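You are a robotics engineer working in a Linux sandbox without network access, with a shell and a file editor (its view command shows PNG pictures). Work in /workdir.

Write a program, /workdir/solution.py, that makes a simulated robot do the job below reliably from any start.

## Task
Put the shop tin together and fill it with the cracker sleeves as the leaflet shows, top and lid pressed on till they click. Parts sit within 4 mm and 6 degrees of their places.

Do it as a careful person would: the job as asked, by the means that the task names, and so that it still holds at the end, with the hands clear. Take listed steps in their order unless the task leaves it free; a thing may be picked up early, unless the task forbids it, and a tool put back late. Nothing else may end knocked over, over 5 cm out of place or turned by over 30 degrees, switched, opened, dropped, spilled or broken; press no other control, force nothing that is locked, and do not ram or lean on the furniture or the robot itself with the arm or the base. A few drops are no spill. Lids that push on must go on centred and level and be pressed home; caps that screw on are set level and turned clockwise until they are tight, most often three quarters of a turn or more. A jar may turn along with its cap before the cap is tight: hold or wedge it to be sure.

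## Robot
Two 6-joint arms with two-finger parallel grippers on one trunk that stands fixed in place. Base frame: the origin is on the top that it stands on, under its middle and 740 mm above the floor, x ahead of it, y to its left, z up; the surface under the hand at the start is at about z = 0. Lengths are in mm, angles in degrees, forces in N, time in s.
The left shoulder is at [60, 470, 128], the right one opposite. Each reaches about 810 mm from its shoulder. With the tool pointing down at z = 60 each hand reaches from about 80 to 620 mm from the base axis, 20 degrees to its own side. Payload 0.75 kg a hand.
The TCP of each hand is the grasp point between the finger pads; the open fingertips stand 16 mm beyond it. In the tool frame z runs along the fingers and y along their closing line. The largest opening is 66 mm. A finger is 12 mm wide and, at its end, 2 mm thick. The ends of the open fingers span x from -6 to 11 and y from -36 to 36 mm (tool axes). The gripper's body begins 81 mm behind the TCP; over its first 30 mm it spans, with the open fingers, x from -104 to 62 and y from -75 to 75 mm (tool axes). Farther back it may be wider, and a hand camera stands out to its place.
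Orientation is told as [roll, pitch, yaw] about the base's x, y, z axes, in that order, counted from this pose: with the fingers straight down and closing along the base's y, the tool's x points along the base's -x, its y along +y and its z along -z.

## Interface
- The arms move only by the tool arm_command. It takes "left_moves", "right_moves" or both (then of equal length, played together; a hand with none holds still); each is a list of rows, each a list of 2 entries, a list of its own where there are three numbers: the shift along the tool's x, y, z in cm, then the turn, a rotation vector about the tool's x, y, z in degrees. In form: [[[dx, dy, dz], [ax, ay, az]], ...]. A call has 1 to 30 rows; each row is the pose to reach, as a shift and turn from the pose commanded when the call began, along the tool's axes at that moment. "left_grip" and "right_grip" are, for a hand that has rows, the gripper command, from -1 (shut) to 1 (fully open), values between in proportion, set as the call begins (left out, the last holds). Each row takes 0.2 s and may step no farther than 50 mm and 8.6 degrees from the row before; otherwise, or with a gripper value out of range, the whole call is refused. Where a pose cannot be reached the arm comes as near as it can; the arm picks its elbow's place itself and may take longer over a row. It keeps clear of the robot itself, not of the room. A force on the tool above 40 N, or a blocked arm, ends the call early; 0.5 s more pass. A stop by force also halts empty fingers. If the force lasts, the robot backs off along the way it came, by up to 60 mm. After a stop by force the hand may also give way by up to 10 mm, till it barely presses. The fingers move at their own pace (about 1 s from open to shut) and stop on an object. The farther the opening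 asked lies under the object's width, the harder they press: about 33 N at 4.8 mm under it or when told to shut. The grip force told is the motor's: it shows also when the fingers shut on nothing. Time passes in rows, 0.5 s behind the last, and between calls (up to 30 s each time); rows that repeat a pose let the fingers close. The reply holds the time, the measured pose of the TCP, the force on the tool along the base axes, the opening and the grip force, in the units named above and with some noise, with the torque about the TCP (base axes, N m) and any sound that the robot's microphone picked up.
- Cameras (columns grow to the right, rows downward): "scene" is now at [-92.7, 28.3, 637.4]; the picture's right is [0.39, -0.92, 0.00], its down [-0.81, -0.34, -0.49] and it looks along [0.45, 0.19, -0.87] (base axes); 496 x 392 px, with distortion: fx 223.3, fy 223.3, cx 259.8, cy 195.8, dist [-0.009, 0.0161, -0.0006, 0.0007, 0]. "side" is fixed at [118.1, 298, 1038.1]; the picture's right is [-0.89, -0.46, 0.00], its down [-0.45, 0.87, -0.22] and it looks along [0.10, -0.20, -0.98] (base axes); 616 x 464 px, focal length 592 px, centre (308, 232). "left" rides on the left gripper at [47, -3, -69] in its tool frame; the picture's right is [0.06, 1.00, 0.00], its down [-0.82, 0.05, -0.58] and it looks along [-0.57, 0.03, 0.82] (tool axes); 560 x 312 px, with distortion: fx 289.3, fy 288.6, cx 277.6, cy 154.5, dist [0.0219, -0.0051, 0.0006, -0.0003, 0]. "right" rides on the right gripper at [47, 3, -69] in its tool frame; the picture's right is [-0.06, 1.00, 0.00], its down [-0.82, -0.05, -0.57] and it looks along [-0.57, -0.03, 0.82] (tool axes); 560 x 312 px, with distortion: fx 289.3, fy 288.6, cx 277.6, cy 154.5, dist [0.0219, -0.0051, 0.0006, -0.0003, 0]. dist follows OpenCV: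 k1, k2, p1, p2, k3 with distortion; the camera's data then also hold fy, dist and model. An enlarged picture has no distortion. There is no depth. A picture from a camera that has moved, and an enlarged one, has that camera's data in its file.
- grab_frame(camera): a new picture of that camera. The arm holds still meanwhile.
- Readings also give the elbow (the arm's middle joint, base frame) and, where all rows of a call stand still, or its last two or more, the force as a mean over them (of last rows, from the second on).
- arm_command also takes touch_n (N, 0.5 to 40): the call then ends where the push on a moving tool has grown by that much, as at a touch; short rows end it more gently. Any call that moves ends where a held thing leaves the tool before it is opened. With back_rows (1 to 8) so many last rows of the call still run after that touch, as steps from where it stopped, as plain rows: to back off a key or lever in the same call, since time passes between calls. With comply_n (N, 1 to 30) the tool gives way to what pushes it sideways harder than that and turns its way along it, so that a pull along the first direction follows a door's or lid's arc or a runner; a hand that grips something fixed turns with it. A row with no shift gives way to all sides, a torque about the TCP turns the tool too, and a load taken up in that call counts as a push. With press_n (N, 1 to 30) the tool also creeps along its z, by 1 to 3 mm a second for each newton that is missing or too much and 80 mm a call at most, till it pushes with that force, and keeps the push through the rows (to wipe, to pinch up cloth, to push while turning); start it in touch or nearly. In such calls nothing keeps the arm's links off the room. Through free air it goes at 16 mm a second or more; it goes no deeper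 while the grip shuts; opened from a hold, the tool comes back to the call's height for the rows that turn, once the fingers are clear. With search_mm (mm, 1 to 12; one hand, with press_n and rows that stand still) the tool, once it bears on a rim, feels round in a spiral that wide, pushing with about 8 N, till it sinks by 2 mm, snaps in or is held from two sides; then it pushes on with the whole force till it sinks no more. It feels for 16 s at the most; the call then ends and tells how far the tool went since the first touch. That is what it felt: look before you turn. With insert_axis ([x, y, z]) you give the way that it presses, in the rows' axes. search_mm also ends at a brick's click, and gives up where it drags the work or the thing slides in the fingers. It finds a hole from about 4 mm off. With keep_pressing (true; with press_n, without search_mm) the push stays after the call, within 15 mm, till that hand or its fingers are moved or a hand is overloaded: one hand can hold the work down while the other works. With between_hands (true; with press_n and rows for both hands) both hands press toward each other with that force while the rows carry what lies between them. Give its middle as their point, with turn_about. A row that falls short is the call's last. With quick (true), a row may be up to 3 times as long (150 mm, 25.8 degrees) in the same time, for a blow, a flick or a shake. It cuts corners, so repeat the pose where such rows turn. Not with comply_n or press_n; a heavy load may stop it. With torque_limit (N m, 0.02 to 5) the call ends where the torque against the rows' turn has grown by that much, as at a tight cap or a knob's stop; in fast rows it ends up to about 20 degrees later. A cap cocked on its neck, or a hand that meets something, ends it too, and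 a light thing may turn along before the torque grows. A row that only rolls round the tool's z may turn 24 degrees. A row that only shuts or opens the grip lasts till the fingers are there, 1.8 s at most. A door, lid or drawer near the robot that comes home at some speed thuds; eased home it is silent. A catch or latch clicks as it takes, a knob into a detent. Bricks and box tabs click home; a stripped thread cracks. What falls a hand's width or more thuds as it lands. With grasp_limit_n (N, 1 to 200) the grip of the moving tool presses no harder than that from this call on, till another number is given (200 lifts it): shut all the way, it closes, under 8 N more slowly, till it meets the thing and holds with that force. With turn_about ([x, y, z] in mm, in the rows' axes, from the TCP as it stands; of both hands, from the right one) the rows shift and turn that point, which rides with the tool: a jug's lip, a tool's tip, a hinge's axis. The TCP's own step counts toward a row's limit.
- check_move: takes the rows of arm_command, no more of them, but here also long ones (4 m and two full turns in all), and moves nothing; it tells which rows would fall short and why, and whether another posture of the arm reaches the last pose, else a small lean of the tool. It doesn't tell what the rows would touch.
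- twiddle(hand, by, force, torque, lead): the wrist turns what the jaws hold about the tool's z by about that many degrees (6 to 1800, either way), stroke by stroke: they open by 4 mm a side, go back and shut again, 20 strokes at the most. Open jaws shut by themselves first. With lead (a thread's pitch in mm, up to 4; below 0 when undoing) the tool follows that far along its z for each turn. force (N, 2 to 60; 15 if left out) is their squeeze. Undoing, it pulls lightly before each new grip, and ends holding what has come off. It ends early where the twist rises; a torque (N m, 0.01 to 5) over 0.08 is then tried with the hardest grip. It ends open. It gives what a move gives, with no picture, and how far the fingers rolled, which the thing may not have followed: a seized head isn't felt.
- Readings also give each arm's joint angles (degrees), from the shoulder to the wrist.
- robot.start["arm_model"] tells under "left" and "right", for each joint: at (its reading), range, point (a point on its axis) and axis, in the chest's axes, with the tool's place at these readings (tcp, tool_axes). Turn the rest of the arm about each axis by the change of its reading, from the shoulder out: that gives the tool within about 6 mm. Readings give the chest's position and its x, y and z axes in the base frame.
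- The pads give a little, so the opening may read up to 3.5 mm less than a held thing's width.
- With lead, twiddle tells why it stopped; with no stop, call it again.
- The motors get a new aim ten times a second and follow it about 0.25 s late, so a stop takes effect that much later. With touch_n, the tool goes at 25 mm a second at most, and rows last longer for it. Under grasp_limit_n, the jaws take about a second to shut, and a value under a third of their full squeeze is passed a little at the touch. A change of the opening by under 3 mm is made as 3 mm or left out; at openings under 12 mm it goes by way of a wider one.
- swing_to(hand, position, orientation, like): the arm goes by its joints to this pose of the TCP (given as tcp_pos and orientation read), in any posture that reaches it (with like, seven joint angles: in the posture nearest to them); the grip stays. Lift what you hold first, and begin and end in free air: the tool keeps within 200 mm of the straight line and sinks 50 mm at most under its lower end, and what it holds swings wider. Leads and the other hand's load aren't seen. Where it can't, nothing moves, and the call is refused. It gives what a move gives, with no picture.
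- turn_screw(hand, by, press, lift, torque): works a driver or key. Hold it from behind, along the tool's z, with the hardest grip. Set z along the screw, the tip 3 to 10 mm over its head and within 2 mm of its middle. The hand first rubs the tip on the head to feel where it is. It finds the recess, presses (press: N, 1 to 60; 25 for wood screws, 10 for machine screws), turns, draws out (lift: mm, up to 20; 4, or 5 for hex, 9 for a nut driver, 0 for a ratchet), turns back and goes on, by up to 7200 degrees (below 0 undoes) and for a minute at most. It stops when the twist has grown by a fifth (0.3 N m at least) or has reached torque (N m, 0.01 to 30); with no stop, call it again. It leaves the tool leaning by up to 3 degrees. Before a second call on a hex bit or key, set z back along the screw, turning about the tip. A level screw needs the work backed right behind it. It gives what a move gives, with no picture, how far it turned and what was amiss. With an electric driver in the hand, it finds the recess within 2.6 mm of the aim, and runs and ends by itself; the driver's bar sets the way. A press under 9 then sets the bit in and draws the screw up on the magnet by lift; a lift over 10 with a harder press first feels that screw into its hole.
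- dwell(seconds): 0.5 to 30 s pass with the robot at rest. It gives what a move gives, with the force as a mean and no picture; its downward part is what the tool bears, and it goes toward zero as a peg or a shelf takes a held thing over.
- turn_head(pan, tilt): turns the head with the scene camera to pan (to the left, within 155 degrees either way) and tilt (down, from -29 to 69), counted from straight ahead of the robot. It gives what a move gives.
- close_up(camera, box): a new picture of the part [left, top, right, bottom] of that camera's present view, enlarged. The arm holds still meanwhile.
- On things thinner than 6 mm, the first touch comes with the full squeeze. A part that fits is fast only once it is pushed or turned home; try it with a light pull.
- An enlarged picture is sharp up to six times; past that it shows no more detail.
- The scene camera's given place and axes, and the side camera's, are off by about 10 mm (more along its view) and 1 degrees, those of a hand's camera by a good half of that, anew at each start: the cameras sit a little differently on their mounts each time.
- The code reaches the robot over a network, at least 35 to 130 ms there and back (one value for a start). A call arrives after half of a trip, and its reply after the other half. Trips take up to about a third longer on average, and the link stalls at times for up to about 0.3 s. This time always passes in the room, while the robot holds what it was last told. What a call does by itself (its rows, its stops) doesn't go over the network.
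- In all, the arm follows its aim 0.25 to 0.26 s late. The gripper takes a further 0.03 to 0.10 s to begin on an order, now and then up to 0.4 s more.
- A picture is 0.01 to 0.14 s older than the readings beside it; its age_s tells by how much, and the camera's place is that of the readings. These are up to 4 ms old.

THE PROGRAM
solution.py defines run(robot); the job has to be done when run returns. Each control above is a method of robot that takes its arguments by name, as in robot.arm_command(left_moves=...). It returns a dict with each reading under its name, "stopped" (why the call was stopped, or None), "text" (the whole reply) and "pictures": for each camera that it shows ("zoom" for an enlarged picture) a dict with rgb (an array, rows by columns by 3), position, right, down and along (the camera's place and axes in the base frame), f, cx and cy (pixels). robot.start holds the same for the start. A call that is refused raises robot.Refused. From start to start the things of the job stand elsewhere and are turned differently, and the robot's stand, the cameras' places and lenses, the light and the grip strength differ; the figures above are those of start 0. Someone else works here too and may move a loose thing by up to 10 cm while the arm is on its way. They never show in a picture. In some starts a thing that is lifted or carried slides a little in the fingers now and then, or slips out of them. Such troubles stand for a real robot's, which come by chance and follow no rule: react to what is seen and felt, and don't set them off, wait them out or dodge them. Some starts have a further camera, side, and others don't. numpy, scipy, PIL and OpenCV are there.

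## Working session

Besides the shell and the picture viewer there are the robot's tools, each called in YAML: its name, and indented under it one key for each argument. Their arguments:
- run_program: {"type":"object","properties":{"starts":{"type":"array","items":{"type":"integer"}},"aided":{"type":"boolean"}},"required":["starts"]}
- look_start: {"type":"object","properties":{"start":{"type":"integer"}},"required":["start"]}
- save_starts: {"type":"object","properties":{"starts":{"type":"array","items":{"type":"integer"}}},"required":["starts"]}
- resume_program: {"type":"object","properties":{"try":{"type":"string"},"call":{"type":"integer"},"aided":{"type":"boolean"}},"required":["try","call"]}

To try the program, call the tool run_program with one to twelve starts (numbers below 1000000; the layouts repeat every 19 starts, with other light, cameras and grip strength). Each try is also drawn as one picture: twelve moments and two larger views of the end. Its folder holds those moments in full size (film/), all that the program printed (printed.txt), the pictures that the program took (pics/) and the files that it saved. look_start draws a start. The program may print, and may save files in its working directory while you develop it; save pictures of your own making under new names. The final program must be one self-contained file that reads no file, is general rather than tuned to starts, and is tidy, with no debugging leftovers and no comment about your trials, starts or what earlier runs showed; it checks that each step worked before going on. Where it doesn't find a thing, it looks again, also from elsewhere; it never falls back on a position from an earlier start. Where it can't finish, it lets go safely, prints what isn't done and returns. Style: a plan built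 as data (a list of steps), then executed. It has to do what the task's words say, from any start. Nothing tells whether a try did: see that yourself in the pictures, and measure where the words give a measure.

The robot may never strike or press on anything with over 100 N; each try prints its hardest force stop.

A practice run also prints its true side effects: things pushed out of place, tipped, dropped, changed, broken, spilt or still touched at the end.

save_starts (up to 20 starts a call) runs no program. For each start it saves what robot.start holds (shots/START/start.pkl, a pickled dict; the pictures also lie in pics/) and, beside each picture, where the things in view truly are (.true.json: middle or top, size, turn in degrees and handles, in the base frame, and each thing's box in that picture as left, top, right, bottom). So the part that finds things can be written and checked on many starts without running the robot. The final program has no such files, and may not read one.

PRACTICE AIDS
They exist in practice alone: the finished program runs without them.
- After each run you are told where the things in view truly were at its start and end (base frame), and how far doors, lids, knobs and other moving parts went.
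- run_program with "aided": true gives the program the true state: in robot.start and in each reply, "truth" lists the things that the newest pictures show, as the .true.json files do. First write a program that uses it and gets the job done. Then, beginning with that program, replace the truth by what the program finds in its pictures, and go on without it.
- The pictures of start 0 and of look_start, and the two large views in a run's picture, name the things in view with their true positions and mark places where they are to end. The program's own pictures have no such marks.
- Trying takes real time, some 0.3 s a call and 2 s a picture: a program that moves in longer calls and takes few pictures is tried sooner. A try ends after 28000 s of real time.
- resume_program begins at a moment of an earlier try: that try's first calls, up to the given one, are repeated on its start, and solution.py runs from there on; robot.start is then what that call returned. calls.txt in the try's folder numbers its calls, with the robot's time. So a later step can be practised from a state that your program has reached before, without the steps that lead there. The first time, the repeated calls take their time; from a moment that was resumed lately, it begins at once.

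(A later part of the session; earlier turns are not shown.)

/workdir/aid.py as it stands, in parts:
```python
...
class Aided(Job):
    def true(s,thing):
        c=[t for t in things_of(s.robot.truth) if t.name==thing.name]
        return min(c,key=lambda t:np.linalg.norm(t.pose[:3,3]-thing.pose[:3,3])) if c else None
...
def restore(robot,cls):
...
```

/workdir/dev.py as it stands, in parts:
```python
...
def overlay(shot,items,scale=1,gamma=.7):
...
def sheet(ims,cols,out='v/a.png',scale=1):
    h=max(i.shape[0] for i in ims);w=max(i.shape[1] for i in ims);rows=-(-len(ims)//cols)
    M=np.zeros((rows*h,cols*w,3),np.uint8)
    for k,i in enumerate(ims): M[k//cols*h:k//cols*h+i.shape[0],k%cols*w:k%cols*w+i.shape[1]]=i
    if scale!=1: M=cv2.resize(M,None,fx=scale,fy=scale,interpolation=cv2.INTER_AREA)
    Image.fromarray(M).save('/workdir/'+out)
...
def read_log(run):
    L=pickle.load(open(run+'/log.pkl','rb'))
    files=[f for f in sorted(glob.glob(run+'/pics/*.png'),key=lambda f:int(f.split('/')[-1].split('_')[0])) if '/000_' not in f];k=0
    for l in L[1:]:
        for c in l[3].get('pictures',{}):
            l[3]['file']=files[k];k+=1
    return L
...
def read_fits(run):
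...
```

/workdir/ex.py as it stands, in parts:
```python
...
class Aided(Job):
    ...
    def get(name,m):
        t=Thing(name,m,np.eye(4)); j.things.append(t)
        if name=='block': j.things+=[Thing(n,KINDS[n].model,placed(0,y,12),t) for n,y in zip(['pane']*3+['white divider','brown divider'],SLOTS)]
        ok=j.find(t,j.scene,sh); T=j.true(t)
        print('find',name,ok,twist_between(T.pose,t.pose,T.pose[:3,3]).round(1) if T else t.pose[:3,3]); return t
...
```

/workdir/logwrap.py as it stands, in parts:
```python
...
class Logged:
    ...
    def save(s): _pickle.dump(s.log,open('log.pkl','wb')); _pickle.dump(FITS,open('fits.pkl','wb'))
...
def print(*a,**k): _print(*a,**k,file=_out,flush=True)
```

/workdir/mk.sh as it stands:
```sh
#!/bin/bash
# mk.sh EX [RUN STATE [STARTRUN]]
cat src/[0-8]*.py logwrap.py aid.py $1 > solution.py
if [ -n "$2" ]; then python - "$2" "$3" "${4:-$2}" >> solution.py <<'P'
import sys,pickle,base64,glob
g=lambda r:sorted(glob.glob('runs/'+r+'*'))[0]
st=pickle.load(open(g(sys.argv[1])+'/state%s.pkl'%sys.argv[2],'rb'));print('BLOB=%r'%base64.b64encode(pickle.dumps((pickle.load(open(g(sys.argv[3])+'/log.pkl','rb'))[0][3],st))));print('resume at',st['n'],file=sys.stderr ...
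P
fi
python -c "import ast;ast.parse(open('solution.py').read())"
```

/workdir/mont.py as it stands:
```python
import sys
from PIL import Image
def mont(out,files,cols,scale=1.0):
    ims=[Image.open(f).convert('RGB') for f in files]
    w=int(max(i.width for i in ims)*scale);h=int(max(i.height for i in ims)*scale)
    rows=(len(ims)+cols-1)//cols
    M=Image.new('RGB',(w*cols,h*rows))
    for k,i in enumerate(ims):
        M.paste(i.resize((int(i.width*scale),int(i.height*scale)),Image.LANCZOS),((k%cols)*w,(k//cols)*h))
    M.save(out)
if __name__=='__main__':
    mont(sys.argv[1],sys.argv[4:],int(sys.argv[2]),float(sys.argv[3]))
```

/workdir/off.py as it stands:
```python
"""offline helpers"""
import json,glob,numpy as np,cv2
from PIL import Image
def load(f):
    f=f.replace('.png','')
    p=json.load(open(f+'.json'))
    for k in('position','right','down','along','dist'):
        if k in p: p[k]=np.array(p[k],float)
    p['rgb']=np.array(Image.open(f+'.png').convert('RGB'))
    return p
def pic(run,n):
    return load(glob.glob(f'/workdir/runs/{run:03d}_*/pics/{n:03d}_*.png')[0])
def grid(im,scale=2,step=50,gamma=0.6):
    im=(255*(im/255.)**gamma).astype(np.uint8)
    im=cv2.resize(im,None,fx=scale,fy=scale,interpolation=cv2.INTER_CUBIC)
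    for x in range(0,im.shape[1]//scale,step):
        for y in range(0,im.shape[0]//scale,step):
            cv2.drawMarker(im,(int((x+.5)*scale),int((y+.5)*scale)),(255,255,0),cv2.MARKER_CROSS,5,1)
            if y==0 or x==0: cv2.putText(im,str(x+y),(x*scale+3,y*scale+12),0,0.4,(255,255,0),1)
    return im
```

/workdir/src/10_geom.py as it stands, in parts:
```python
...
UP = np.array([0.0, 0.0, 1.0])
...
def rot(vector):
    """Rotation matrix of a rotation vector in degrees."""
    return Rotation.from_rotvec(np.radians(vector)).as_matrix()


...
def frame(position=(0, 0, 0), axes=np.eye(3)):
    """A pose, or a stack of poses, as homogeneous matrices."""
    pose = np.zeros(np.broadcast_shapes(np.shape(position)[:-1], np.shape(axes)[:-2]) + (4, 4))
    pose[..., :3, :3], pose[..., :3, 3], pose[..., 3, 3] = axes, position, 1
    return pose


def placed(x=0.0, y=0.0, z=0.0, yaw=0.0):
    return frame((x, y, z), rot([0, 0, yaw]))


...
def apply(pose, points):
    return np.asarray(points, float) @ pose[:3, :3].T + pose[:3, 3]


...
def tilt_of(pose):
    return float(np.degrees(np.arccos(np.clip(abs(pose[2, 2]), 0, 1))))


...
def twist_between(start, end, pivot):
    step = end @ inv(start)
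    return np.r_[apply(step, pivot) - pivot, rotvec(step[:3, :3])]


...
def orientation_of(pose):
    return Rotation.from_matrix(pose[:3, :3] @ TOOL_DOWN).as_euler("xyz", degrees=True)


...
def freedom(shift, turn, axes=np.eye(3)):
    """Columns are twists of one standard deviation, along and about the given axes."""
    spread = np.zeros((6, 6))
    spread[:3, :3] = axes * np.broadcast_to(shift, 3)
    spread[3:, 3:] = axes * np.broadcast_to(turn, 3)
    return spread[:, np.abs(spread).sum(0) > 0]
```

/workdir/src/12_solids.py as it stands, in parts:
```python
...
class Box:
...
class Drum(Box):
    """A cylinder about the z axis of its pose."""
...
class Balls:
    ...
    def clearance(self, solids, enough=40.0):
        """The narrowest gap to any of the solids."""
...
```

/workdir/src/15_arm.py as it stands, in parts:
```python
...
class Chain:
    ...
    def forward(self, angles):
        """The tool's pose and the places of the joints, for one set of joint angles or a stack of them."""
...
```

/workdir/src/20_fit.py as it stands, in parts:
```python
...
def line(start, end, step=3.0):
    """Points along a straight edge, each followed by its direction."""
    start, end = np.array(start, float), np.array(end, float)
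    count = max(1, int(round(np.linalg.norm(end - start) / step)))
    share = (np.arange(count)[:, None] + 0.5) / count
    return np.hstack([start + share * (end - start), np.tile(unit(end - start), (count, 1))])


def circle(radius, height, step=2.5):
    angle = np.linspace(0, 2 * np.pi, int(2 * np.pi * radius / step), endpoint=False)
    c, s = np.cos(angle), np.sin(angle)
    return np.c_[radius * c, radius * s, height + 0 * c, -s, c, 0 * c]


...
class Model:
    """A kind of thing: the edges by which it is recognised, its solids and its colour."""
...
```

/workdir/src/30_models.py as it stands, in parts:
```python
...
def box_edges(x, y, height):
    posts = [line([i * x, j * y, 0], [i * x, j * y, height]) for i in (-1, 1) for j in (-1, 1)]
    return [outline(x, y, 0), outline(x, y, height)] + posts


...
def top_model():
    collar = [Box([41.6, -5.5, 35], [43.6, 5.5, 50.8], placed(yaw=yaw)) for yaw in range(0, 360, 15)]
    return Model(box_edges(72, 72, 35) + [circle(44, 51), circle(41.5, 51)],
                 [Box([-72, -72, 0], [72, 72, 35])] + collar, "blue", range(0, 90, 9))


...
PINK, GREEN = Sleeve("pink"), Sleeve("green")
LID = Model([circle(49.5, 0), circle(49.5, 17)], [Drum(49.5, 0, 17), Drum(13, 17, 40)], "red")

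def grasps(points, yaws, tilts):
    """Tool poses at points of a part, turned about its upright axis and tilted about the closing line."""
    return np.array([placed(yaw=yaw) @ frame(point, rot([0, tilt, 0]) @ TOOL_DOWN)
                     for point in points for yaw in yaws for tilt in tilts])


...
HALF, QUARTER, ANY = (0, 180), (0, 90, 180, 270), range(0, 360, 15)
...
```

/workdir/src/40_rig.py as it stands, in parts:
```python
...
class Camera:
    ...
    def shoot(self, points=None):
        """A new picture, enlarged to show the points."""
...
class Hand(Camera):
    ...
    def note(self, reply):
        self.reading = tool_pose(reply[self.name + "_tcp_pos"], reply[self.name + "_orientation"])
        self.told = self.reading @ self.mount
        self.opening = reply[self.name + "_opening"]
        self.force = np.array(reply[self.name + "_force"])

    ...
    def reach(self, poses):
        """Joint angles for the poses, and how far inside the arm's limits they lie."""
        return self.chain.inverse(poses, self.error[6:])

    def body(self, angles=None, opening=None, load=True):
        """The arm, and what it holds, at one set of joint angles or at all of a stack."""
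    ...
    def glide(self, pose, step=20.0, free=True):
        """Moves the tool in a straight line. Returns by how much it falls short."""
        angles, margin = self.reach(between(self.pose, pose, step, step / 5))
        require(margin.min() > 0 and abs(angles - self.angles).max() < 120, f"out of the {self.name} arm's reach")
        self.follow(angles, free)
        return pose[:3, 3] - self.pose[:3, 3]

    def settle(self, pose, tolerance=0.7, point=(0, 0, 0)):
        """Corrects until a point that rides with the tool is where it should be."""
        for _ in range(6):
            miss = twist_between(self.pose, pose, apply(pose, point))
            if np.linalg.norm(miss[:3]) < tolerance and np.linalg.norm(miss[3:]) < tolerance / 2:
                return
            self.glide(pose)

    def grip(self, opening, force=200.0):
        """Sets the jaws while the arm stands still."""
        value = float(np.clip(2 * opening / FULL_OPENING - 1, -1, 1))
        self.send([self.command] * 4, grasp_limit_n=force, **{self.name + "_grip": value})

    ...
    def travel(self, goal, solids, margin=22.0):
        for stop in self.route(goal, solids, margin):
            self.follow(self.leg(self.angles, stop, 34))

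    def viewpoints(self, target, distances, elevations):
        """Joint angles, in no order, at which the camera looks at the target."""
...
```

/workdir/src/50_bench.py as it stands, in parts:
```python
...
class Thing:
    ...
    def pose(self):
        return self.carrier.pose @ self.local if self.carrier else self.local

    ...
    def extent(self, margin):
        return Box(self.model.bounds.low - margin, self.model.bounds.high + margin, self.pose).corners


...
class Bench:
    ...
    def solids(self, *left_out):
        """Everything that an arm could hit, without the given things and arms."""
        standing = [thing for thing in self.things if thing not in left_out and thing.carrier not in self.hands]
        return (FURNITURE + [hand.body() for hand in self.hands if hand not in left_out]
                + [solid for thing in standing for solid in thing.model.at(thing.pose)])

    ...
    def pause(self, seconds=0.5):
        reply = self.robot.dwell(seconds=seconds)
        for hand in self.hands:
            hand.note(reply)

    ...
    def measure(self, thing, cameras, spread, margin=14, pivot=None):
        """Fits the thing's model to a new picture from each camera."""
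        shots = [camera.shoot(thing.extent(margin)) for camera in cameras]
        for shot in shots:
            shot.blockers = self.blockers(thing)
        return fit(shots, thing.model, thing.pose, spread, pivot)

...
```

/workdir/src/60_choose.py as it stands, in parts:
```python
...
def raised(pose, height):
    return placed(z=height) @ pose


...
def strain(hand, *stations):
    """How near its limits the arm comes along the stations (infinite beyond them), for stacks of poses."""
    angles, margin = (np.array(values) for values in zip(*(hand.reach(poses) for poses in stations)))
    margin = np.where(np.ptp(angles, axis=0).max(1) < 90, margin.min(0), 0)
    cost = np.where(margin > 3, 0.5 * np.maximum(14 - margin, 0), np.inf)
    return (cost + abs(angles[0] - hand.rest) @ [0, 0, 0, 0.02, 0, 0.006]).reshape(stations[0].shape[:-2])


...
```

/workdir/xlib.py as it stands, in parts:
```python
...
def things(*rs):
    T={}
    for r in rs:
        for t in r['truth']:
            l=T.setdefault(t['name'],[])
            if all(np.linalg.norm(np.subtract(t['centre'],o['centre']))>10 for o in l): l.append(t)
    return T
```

View /workdir/runs/010_start0/film.png

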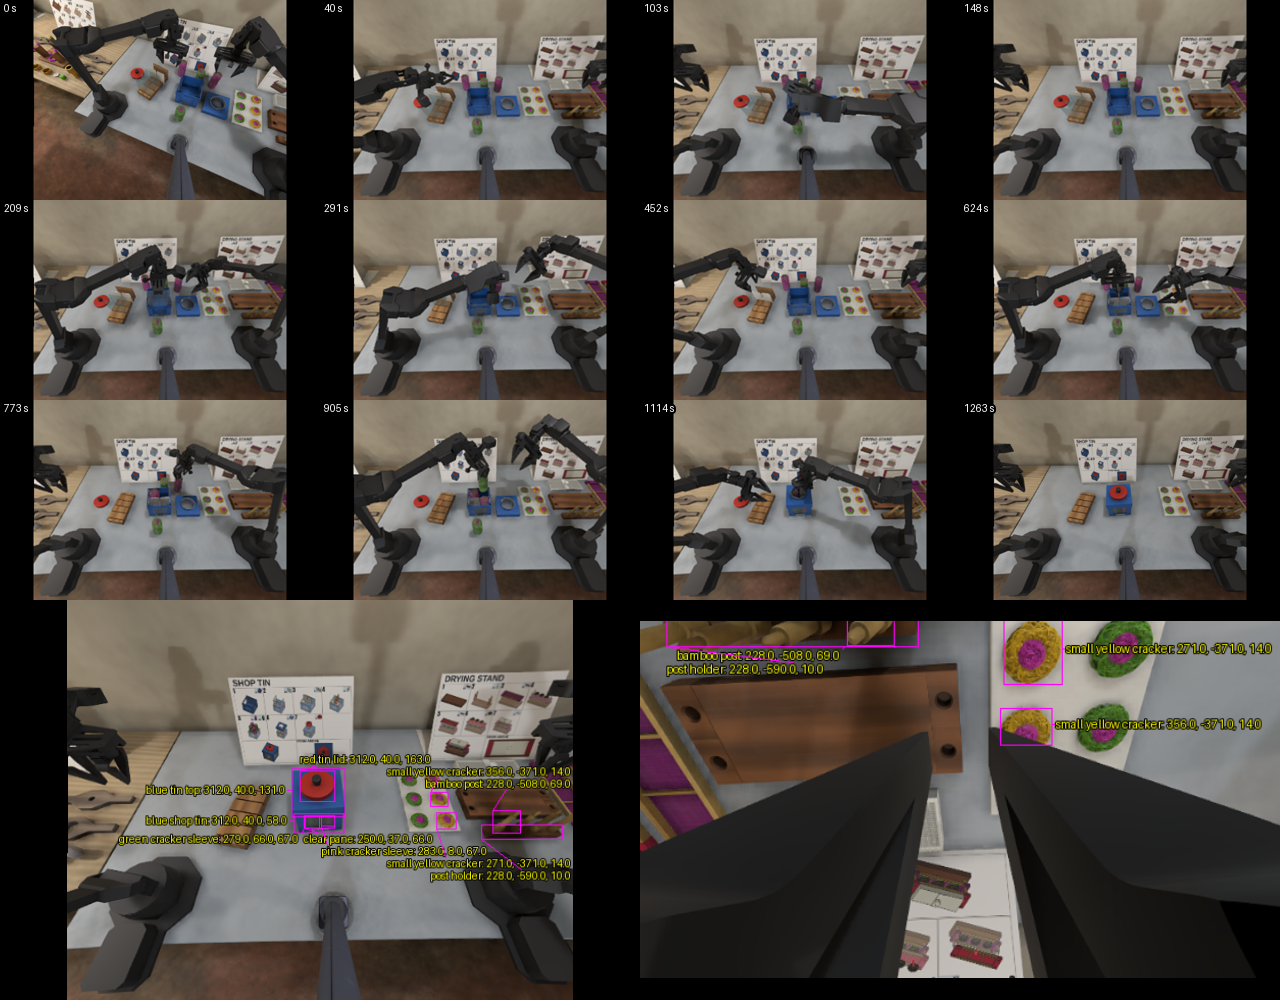

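```bash
cd /workdir && python - <<'E'
s=open('src/30_models.py').read()
s=s.replace('''    collar = [Box([41.6, -5.5, 35], [43.6, 5.5, 50.8], placed(yaw=yaw)) for yaw in range(0, 360, 15)]
    return Model(box_edges(72, 72, 35) + [circle(44, 51), circle(41.5, 51)],
                 [Box([-72, -72, 0], [72, 72, 35])] + collar, "blue", range(0, 90, 9))''','''    collar = [Box([42.1, -5.5, 32], [44.2, 5.5, 50.1], placed(yaw=yaw)) for yaw in range(0, 360, 15)]
    return Model(box_edges(72, 72, 32) + [circle(44.6, 50.3), circle(42, 50.3)],
                 [Box([-72, -72, 0], [72, 72, 32])] + collar, "blue", range(0, 90, 9))''')
s=s.replace('LID = Model([circle(49.5, 0), circle(49.5, 17)], [Drum(49.5, 0, 17), Drum(13, 17, 40)], "red")','LID = Model([circle(49, 0), circle(49, 16.5)], [Drum(49, 0, 16.5), Drum(12.5, 16.5, 40)], "red")')
open('src/30_models.py','w').write(s)
E
cat > ex3.py <<'E'
def go(robot):
    j=restore(robot,Aided)
    top=[t for t in j.things if t.name=='top'][0]; top.local=placed(0,0,106)
    for h in j.hands:
        P=h.reading;r=robot.swing_to(hand=h.name,position=P[:3,3].tolist(),orientation=orientation_of(P).tolist());h.note(r);h.command=P
    G=j.measure(top,[j.scene],freedom(2,1));print('top',G.score,twist_between(top.pose,G.pose,top.pose[:3,3]))
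    hand,watcher=j.hands[1],j.hands[0]
    poses=top.pose@grasps([(0,0,50+16)],ANY,(24,))
    cost=strain(hand,poses,raised(poses,-30),raised(poses,30)); pose=poses[cost.argmin()];print(cost.min(),tilt_of(pose))
    hand.grip(66)
    hand.travel(hand.reach(raised(pose,25))[0][0], j.solids(hand))
    hand.settle(raised(pose,4),1)
    for d in np.arange(0,-26,-3):
        short=hand.glide(raised(pose,d),4,free=False)
        print('down',d,short.round(1),hand.force,hand.opening,apply(hand.pose,[0,0,16]).round(1))
        if short[2]<-5: break
    j.scene.shoot(top.extent(40))
    for f in (8,14,20,26,30):
        axis=(hand.pose[:3,:3].T@-UP).tolist()
        try: r=robot.arm_command(**{hand.name+'_moves':[[[0,0,0],[0,0,0]]]*12},press_n=f,insert_axis=axis)
        except robot.Refused as e:
            print('refused',e); r=robot.arm_command(**{hand.name+'_moves':[[[0,0,0],[0,0,0]]]*12},press_n=f)
        hand.note(r)
        print('press',f,apply(hand.pose,[0,0,16]).round(1),hand.force,hand.opening,r['stopped'],[k for k in r['text'].split('\n') if not k.startswith(('left','right','chest','head','truth'))],[(t['centre'],t['foot_top_z']) for t in r['truth'] if t['name']=='blue tin top'])
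        j.scene.shoot(top.extent(40))
        if 'snap' in r['text'] or apply(hand.pose,[0,0,16])[2]<133: break
    P=hand.reading;r=robot.swing_to(hand=hand.name,position=P[:3,3].tolist(),orientation=orientation_of(P).tolist());hand.note(r);hand.command=P
    hand.grip(40); hand.glide(raised(hand.pose,40)); print(hand.force)
E
./mk.sh ex3.py 010 top 009
```

```text
resume at 91
```

resume_program:
  try: "010_start0"
  call: 744
  aided: true

```text
start 0: the program ran to its end; ended at 1203 s after 33 calls; force stops 0; side effects: none; picture: runs/011_start0/film.png
truly, at the start (base frame, mm): blue shop tin middle [310.0, 41.0, 58.0], turned -87.0 degrees; clear pane middle [215.0, 301.0, 74.0], turned -102.0 degrees; clear pane middle [260.0, 292.0, 74.0], turned -102.0 degrees; clear pane middle [304.0, 283.0, 74.0], turned -102.0 degrees; white divider middle [345.0, 274.0, 62.0], turned -102.0 degrees; brown divider middle [390.0, 265.0, 62.0], turned -102.0 degrees; green cracker sleeve middle [143.0, 47.0, 63.0], turned -95.0 degrees; green cracker sleeve middle [438.0, 9.0, 63.0], turned 122.0 degrees; pink cracker sleeve middle [472.0, 139.0, 63.0], turned -81.0 degrees; pink cracker sleeve middle [451.0, -89.0, 63.0], turned -82.0 degrees; blue tin top middle [303.0, -140.0, 26.0], turned 1.0 degrees; red tin lid middle [355.0, 440.0, 20.0], turned -2.0 degrees; slotted block middle [301.0, 283.0, 17.0], turned -102.0 degrees; small green cracker middle [356.0, -285.0, 14.0], turned -20.0 degrees; small green cracker middle [271.0, -285.0, 14.0], turned -90.0 degrees; small green cracker middle [441.0, -285.0, 14.0], turned 50.0 degrees
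truly, at the end (base frame, mm): blue shop tin middle [312.0, 42.0, 58.0], turned -86.0 degrees; clear pane middle [250.0, 39.0, 66.0], turned -86.0 degrees; clear pane middle [317.0, -20.0, 66.0], turned -176.0 degrees; clear pane middle [307.0, 105.0, 66.0], turned 4.0 degrees; white divider middle [312.0, 41.0, 54.0], turned -86.0 degrees; brown divider middle [311.0, 41.0, 54.0], turned 4.0 degrees; green cracker sleeve middle [279.0, 68.0, 67.0], turned -58.0 degrees; green cracker sleeve middle [346.0, 16.0, 67.0], turned 111.0 degrees; pink cracker sleeve middle [342.0, 73.0, 67.0], turned -108.0 degrees; pink cracker sleeve middle [283.0, 10.0, 67.0], turned -77.0 degrees; blue tin top middle [312.0, 42.0, 131.0], turned 4.0 degrees; red tin lid middle [355.0, 440.0, 20.0], turned -2.0 degrees; slotted block middle [299.0, 284.0, 17.0], turned -102.0 degrees; tin leaflet middle [629.0, 128.0, 133.0], turned -89.0 degrees; small green cracker middle [271.0, -285.0, 14.0], turned -90.0 degrees; small green cracker middle [356.0, -285.0, 14.0], turned -20.0 degrees
```

```bash
cd /workdir && cat runs/011_start0/out.txt | cut -c1-220; python mont.py v/a.png 3 1 $(ls runs/011_start0/pics/*.png | tail -3)
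```

```text
top 0.4978231690152253 [ 1.21 -0.16  0.11 -0.07  0.03  0.05]
1.0611551544165145 24.000000000000302
down 0 [-0.7 -1.9 -2.4] [ 8.2 16.3  3.3] 66.0 [310.8  48.  159.9]
down -3 [-0.3 -0.6 -0.2] [0.6 0.9 3.6] 66.0 [310.3  46.6 154.6]
down -6 [-0.1 -1.  -1. ] [ 8.5 14.4  2.7] 66.0 [310.2  47.  152.4]
down -9 [ 0.7 -0.5  1. ] [-0.6 -2.5  3.2] 65.9 [309.3  46.5 147.4]
down -12 [-0.1 -0.2 -1. ] [-5.3 -9.9  0.6] 65.8 [310.1  46.2 146.4]
down -15 [-0.2 -1.4 -3.6] [ 2.1  3.9 12.1] 65.6 [310.3  47.5 146. ]
down -18 [-0.4 -1.9 -6.2] [ 3.2  6.6 14.6] 65.3 [310.5  48.1 145.7]
press 8 [310.5  48.1 145.7] [ 0.8  1.4 10. ] 65.3 None ['clock: 1188.9'] [([312.0, 42.0, 132.0], [106.0, 157.0])]
press 14 [310.8  48.6 146. ] [ 3.1  5.4 18.8] 65.0 None ['clock: 1192.0'] [([312.0, 42.0, 132.0], [106.0, 157.0])]
press 20 [311.3  49.7 145.3] [ 2.4  3.8 26.4] 64.8 None ['clock: 1195.1'] [([312.0, 42.0, 131.0], [105.0, 158.0])]
press 26 [312.   50.5 144.4] [-0.8 -1.2 30.6] 64.2 None ['clock: 1198.1', 'heard: snap'] [([312.0, 42.0, 131.0], [105.0, 156.0])]
[ 3.1  3.1 -3.3]
```

```bash
cd /workdir; python - <<'E'
from dev import *
L,F=read_fits('009')
idx=[k for k,f in enumerate(F) if f['model'] in('PINK','GREEN')]
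print([(k,''.join(c[0] for c in F[k]['cams']),round(F[k]['fit'].score,2)) for k in idx])
L2=read_log('runs/011_start0');print([list(l[3].keys())[-8:] for l in L2 if 'snap' in l[3]['text']], [l[3].get('heard') for l in L2 if 'snap' in l[3]['text']])
one=[k for k in idx if F[k]['cams'] in (['left'],['right'])]
two=[k for k in idx if len(F[k]['cams'])==2]
ims=[]
for k in one[:3]+[two[0],two[6],two[8]]:
    for sh in F[k]['load'](): ims.append(overlay(sh,[(globals()[F[k]['model']],F[k]['fit'].pose)]))
sheet(ims,3)
E
```

```text
[(56, 's', 0.41), (57, 's', 0.4), (58, 's', 0.36), (59, 's', 0.32), (60, 's', 0.39), (61, 's', 0.37), (62, 's', 0.17), (63, 's', 0.16), (64, 's', 0.53), (65, 's', 0.49), (66, 's', 0.17), (67, 's', 0.16), (68, 's', 0.52), (69, 's', 0.49), (70, 's', 0.52), (71, 's', 0.49), (102, 'l', 0.31), (104, 'rs', 0.39), (106, 'rs', 0.38), (107, 'rs', 0.27), (108, 'r', 0.29), (110, 'ls', 0.36), (112, 'ls', 0.37), (113, 'ls', 0.3), (114, 'l', 0.34), (116, 'rs', 0.47), (118, 'rs', 0.46), (119, 'rs', 0.31), (120, 'l', 0.29), (122, 'rs', 0.45), (124, 'rs', 0.44), (125, 'rs', 0.28)]
[['right_elbow', "right joints allow a turn about the tool's z of", 'chest position', 'chest axes', 'head pan, tilt', 'heard', 'truth', 'pictures']] ['snap']
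```

View /workdir/v/a.png

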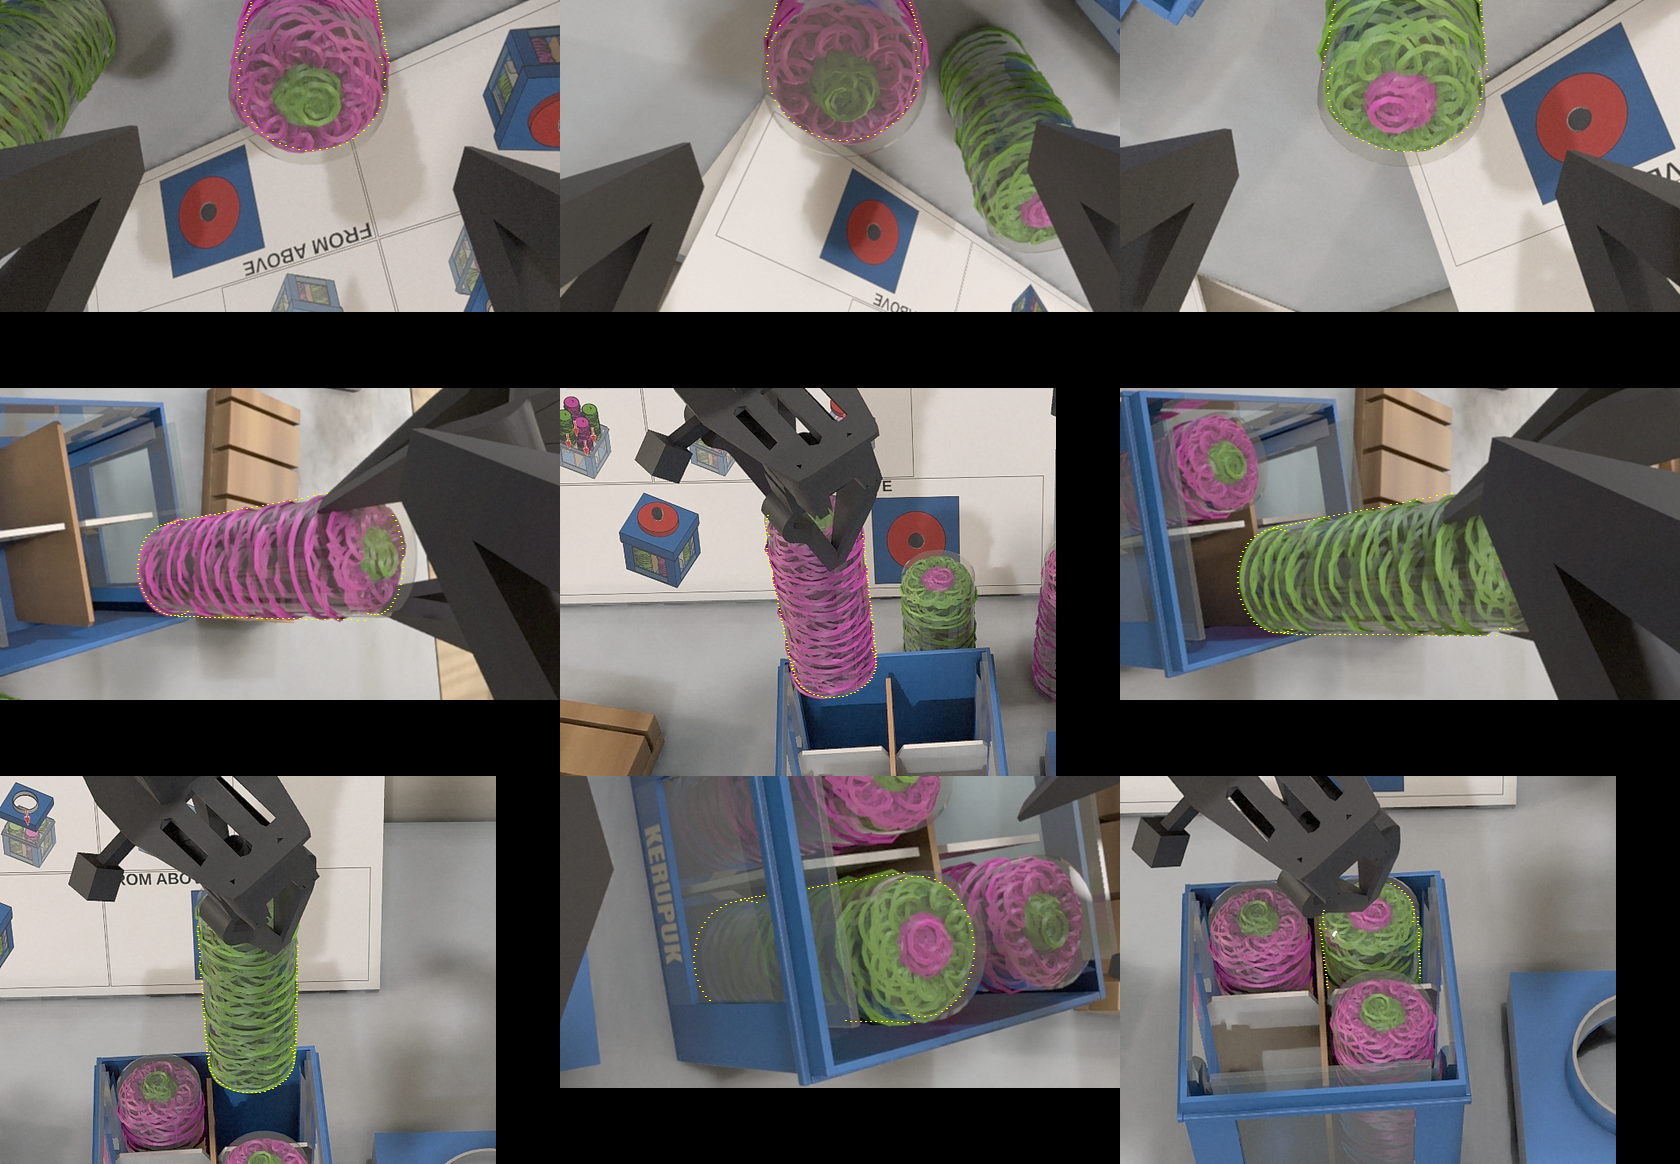

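```bash
cd /workdir && ls start0 start0/pics shots/3 shots/3/pics; python - <<'E'
import json,glob
d=json.load(open(glob.glob('/workdir/shots/3/pics/*scene.true.json')[0]));print(d.keys());print({k:v for k,v in d.items() if k!='things'}); print(set(k for t in d['things'] for k in t))
E
python mont.py v/a.png 2 1.4 start0/pics/000_side.png start0/pics/000_scene.png
```

```text
shots/3:
pics
start.pkl

shots/3/pics:
000_left.json
000_left.png
000_left.true.json
000_right.json
000_right.png
000_right.true.json
000_scene.json
000_scene.png
000_scene.true.json
000_side.json
000_side.png
000_side.true.json

start0:
pics

start0/pics:
000_left.json
000_left.png
000_right.json
000_right.png
000_scene.json
000_scene.png
000_side.json
000_side.png
dict_keys(['time_s', 'things'])
{'time_s': 0.0}
{'yaw', 'box', 'foot_top_z', 'name', 'tilt', 'size', 'centre'}
```

View /workdir/start0/pics/000_left.png

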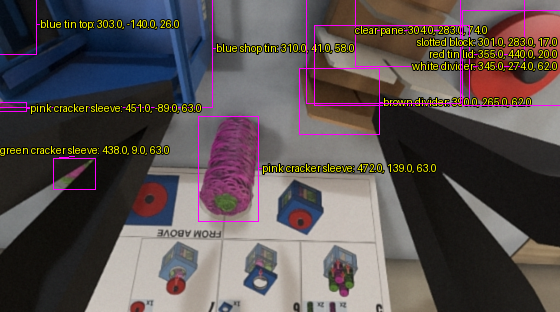

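```bash
cd /workdir && python - <<'E'
from dev import *
for run in ['002_start0','003_start0','004_start0','005_start0']:
    fs=sorted(glob.glob('runs/'+run+'/pics/*.png'))
    print(run,len(fs),[f.split('/')[-1][:-4] for f in fs][:40])
E
ls v
```

```text
002_start0 5 ['000_left', '000_right', '000_scene', '000_side', '004_scene']
003_start0 17 ['000_left', '000_right', '000_scene', '000_side', '004_scene', '005_zoom', '006_zoom', '007_zoom', '008_zoom', '009_zoom', '010_zoom', '011_zoom', '012_zoom', '013_zoom', '014_side', '015_zoom', '016_zoom']
004_start0 25 ['000_left', '000_right', '000_scene', '000_side', '004_left', '005_zoom', '006_zoom', '007_zoom', '008_zoom', '009_zoom', '010_zoom', '011_zoom', '014_left', '015_zoom', '016_zoom', '017_zoom', '018_zoom', '019_zoom', '020_zoom', '021_zoom', '024_left', '025_zoom', '026_zoom', '027_zoom', '028_zoom']
005_start0 57 ['000_left', '000_right', '000_scene', '000_side', '005_scene', '006_zoom', '007_zoom', '009_zoom', '012_zoom', '014_zoom', '017_zoom', '020_zoom', '024_zoom', '027_zoom', '029_zoom', '031_zoom', '034_zoom', '036_zoom', '039_zoom', '041_zoom', '044_zoom', '046_zoom', '050_zoom', '053_zoom', '055_zoom', '058_zoom', '060_zoom', '063_zoom', '065_zoom', '070_zoom', '074_zoom', '077_zoom', '081_zoom', '084_zoom', '086_zoom', '089_zoom', '091_zoom', '093_zoom', '096_zoom', '098_zoom']
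005_start0.png
005_start1.png
005_start7.png
a.png
b.png
c.png
g2.png
lid.png
lid.txt
scene0.png
scene12.png
scene18.png
scene6.png
top.png
top.txt
```

```bash
cd /workdir && python mont.py v/a.png 6 0.4 runs/003_start0/pics/0{05,06,07,08,09,10,11,12,13,15,16}_zoom.png runs/005_start0/pics/00{6,7}_zoom.png
```

```text
(no output)
```

View /workdir/v/a.png

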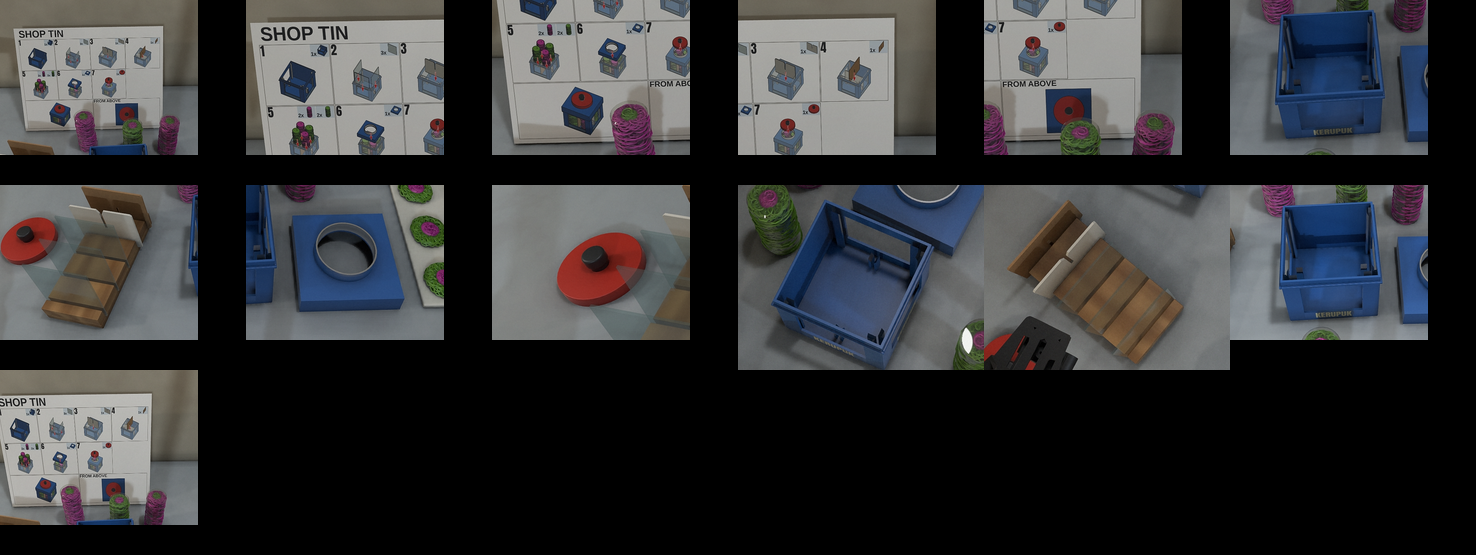

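```bash
cd /workdir && cat > ex3.py <<'E'
def go(robot):
    j=restore(robot,Aided)
    leaf=j.things[1];hand=j.hands[0]
    S=leaf.pose@frame((0,-96,0),rot([-36,0,0]))
    tgt=apply(S,[-110,0,150])
    V=hand.viewpoints(tgt,(200,260),(20,50))
    V=[v for v in V if hand.body(v,66).clearance(j.solids(hand))>35]
    n=S[:3,1]
    V.sort(key=lambda v:-(hand.chain.forward(v)[0]@hand.mount)[:3,2]@n)
    hand.grip(66);hand.travel(V[0],j.solids(hand));j.pause(1.5)
    hand.shoot()
    for x,z in[(-150,150),(-50,150),(-100,60),(50,150)]:
        hand.shoot(apply(S,[[x+a,0,z+b] for a in(-36,36) for b in(-40,40)]))
E
./mk.sh ex3.py 010 top 009
```

```text
resume at 91
```

resume_program:
  try: "010_start0"
  call: 744

```text
start 0: the program ran to its end; ended at 1169 s after 11 calls; force stops 0; side effects: none; picture: runs/012_start0/film.png
truly, at the start (base frame, mm): blue shop tin middle [310.0, 41.0, 58.0], turned -87.0 degrees; clear pane middle [215.0, 301.0, 74.0], turned -102.0 degrees; clear pane middle [260.0, 292.0, 74.0], turned -102.0 degrees; clear pane middle [304.0, 283.0, 74.0], turned -102.0 degrees; white divider middle [345.0, 274.0, 62.0], turned -102.0 degrees; brown divider middle [390.0, 265.0, 62.0], turned -102.0 degrees; green cracker sleeve middle [143.0, 47.0, 63.0], turned -95.0 degrees; green cracker sleeve middle [438.0, 9.0, 63.0], turned 122.0 degrees; pink cracker sleeve middle [472.0, 139.0, 63.0], turned -81.0 degrees; pink cracker sleeve middle [451.0, -89.0, 63.0], turned -82.0 degrees; blue tin top middle [303.0, -140.0, 26.0], turned 1.0 degrees; red tin lid middle [355.0, 440.0, 20.0], turned -2.0 degrees; slotted block middle [301.0, 283.0, 17.0], turned -102.0 degrees; small green cracker middle [356.0,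 -285.0, 14.0], turned -20.0 degrees; small green cracker middle [271.0, -285.0, 14.0], turned -90.0 degrees; small green cracker middle [441.0, -285.0, 14.0], turned 50.0 degrees
truly, at the end (base frame, mm): blue shop tin middle [311.0, 41.0, 58.0], turned -86.0 degrees; clear pane middle [249.0, 37.0, 66.0], turned -86.0 degrees; clear pane middle [307.0, 103.0, 66.0], turned 4.0 degrees; white divider middle [311.0, 40.0, 54.0], turned -86.0 degrees; brown divider middle [311.0, 40.0, 54.0], turned 4.0 degrees; green cracker sleeve middle [278.0, 67.0, 67.0], turned -58.0 degrees; green cracker sleeve middle [345.0, 14.0, 67.0], turned 111.0 degrees; pink cracker sleeve middle [342.0, 72.0, 67.0], turned -108.0 degrees; pink cracker sleeve middle [283.0, 9.0, 67.0], turned -77.0 degrees; blue tin top middle [312.0, 41.0, 132.0], turned 4.0 degrees; red tin lid middle [355.0, 440.0, 20.0], turned -2.0 degrees; tin leaflet middle [629.0, 128.0, 133.0], turned -89.0 degrees; bamboo post middle [228.0, -508.0, 69.0], turned -90.0 degrees; slotted block middle [299.0, 284.0, 17.0], turned -102.0 degrees; small yellow cracker middle [271.0, -371.0, 14.0], turned -60.0 degrees; small yellow cracker middle [356.0, -371.0, 14.0], turned 10.0 degrees
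```

```bash
cd /workdir && python mont.py v/a.png 2 1.4 $(ls runs/012_start0/pics/*.png | tail -5 | head -4)
```

```text
(no output)
```

View /workdir/v/a.png

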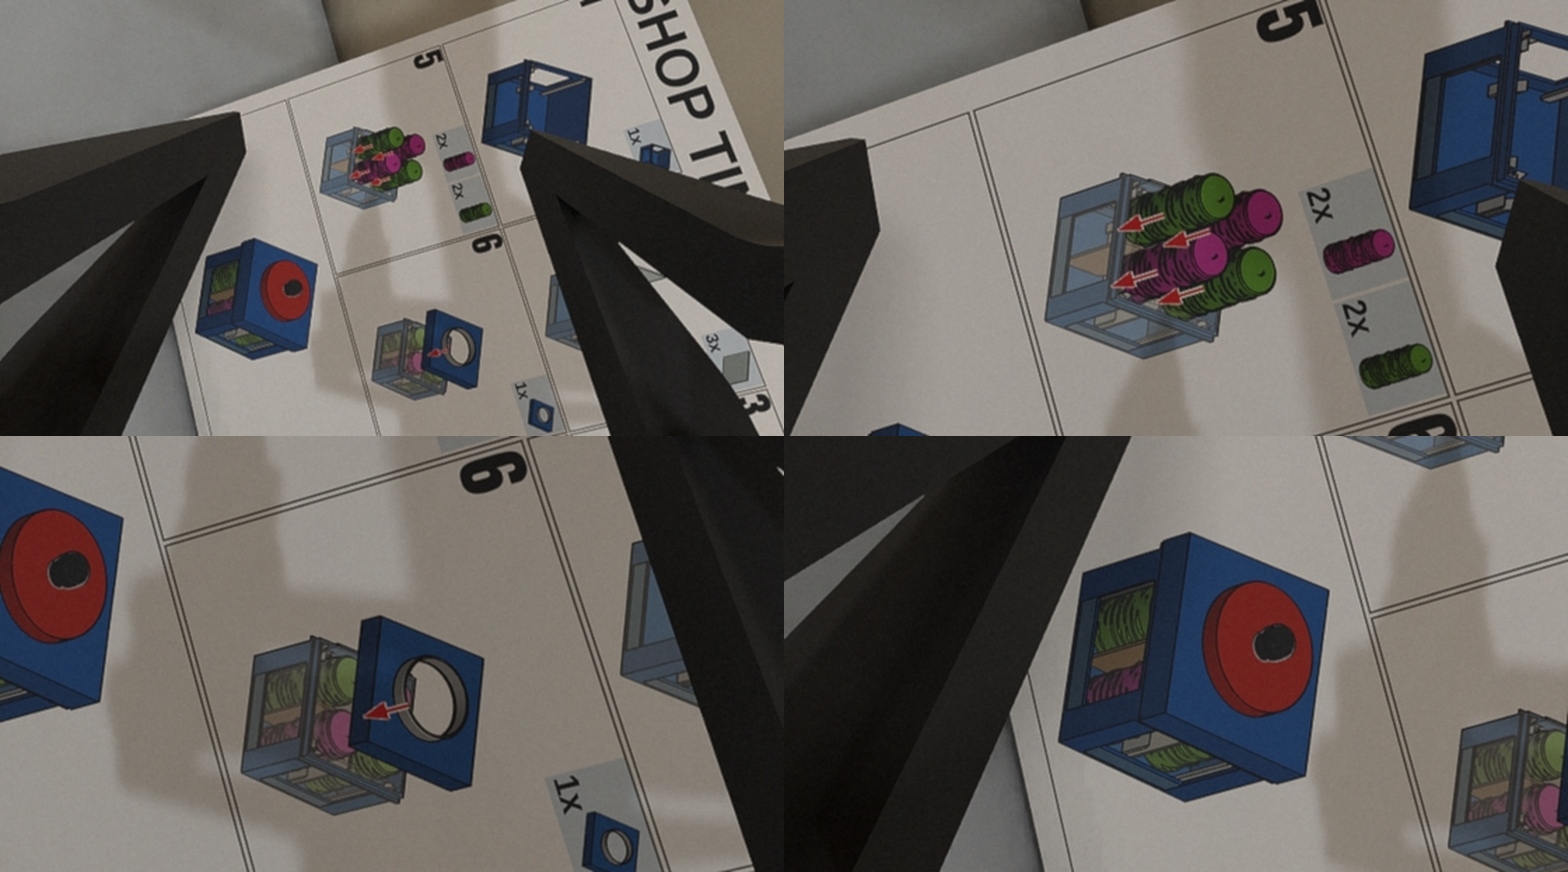

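```bash
cd /workdir && python - <<'E'
from dev import *
f=sorted(glob.glob('runs/012_start0/pics/*.png'))[-4]
im=cv2.imread(f)[...,::-1]
c=im[110:270,175:365]
c=cv2.resize(c,None,fx=6,fy=6,interpolation=cv2.INTER_CUBIC)
c=(255*np.clip(c/170.,0,1)**.7).astype(np.uint8).copy()
for x in range(0,c.shape[1],100): cv2.line(c,(x,0),(x,8),(0,0,0));cv2.putText(c,str(x),(x+2,20),0,.4,(0,0,0))
for y in range(0,c.shape[0],100): cv2.line(c,(0,y),(8,y),(0,0,0));cv2.putText(c,str(y),(10,y+4),0,.4,(0,0,0))
Image.fromarray(c).save('v/a.png')
E
```

```text
(no output)
```

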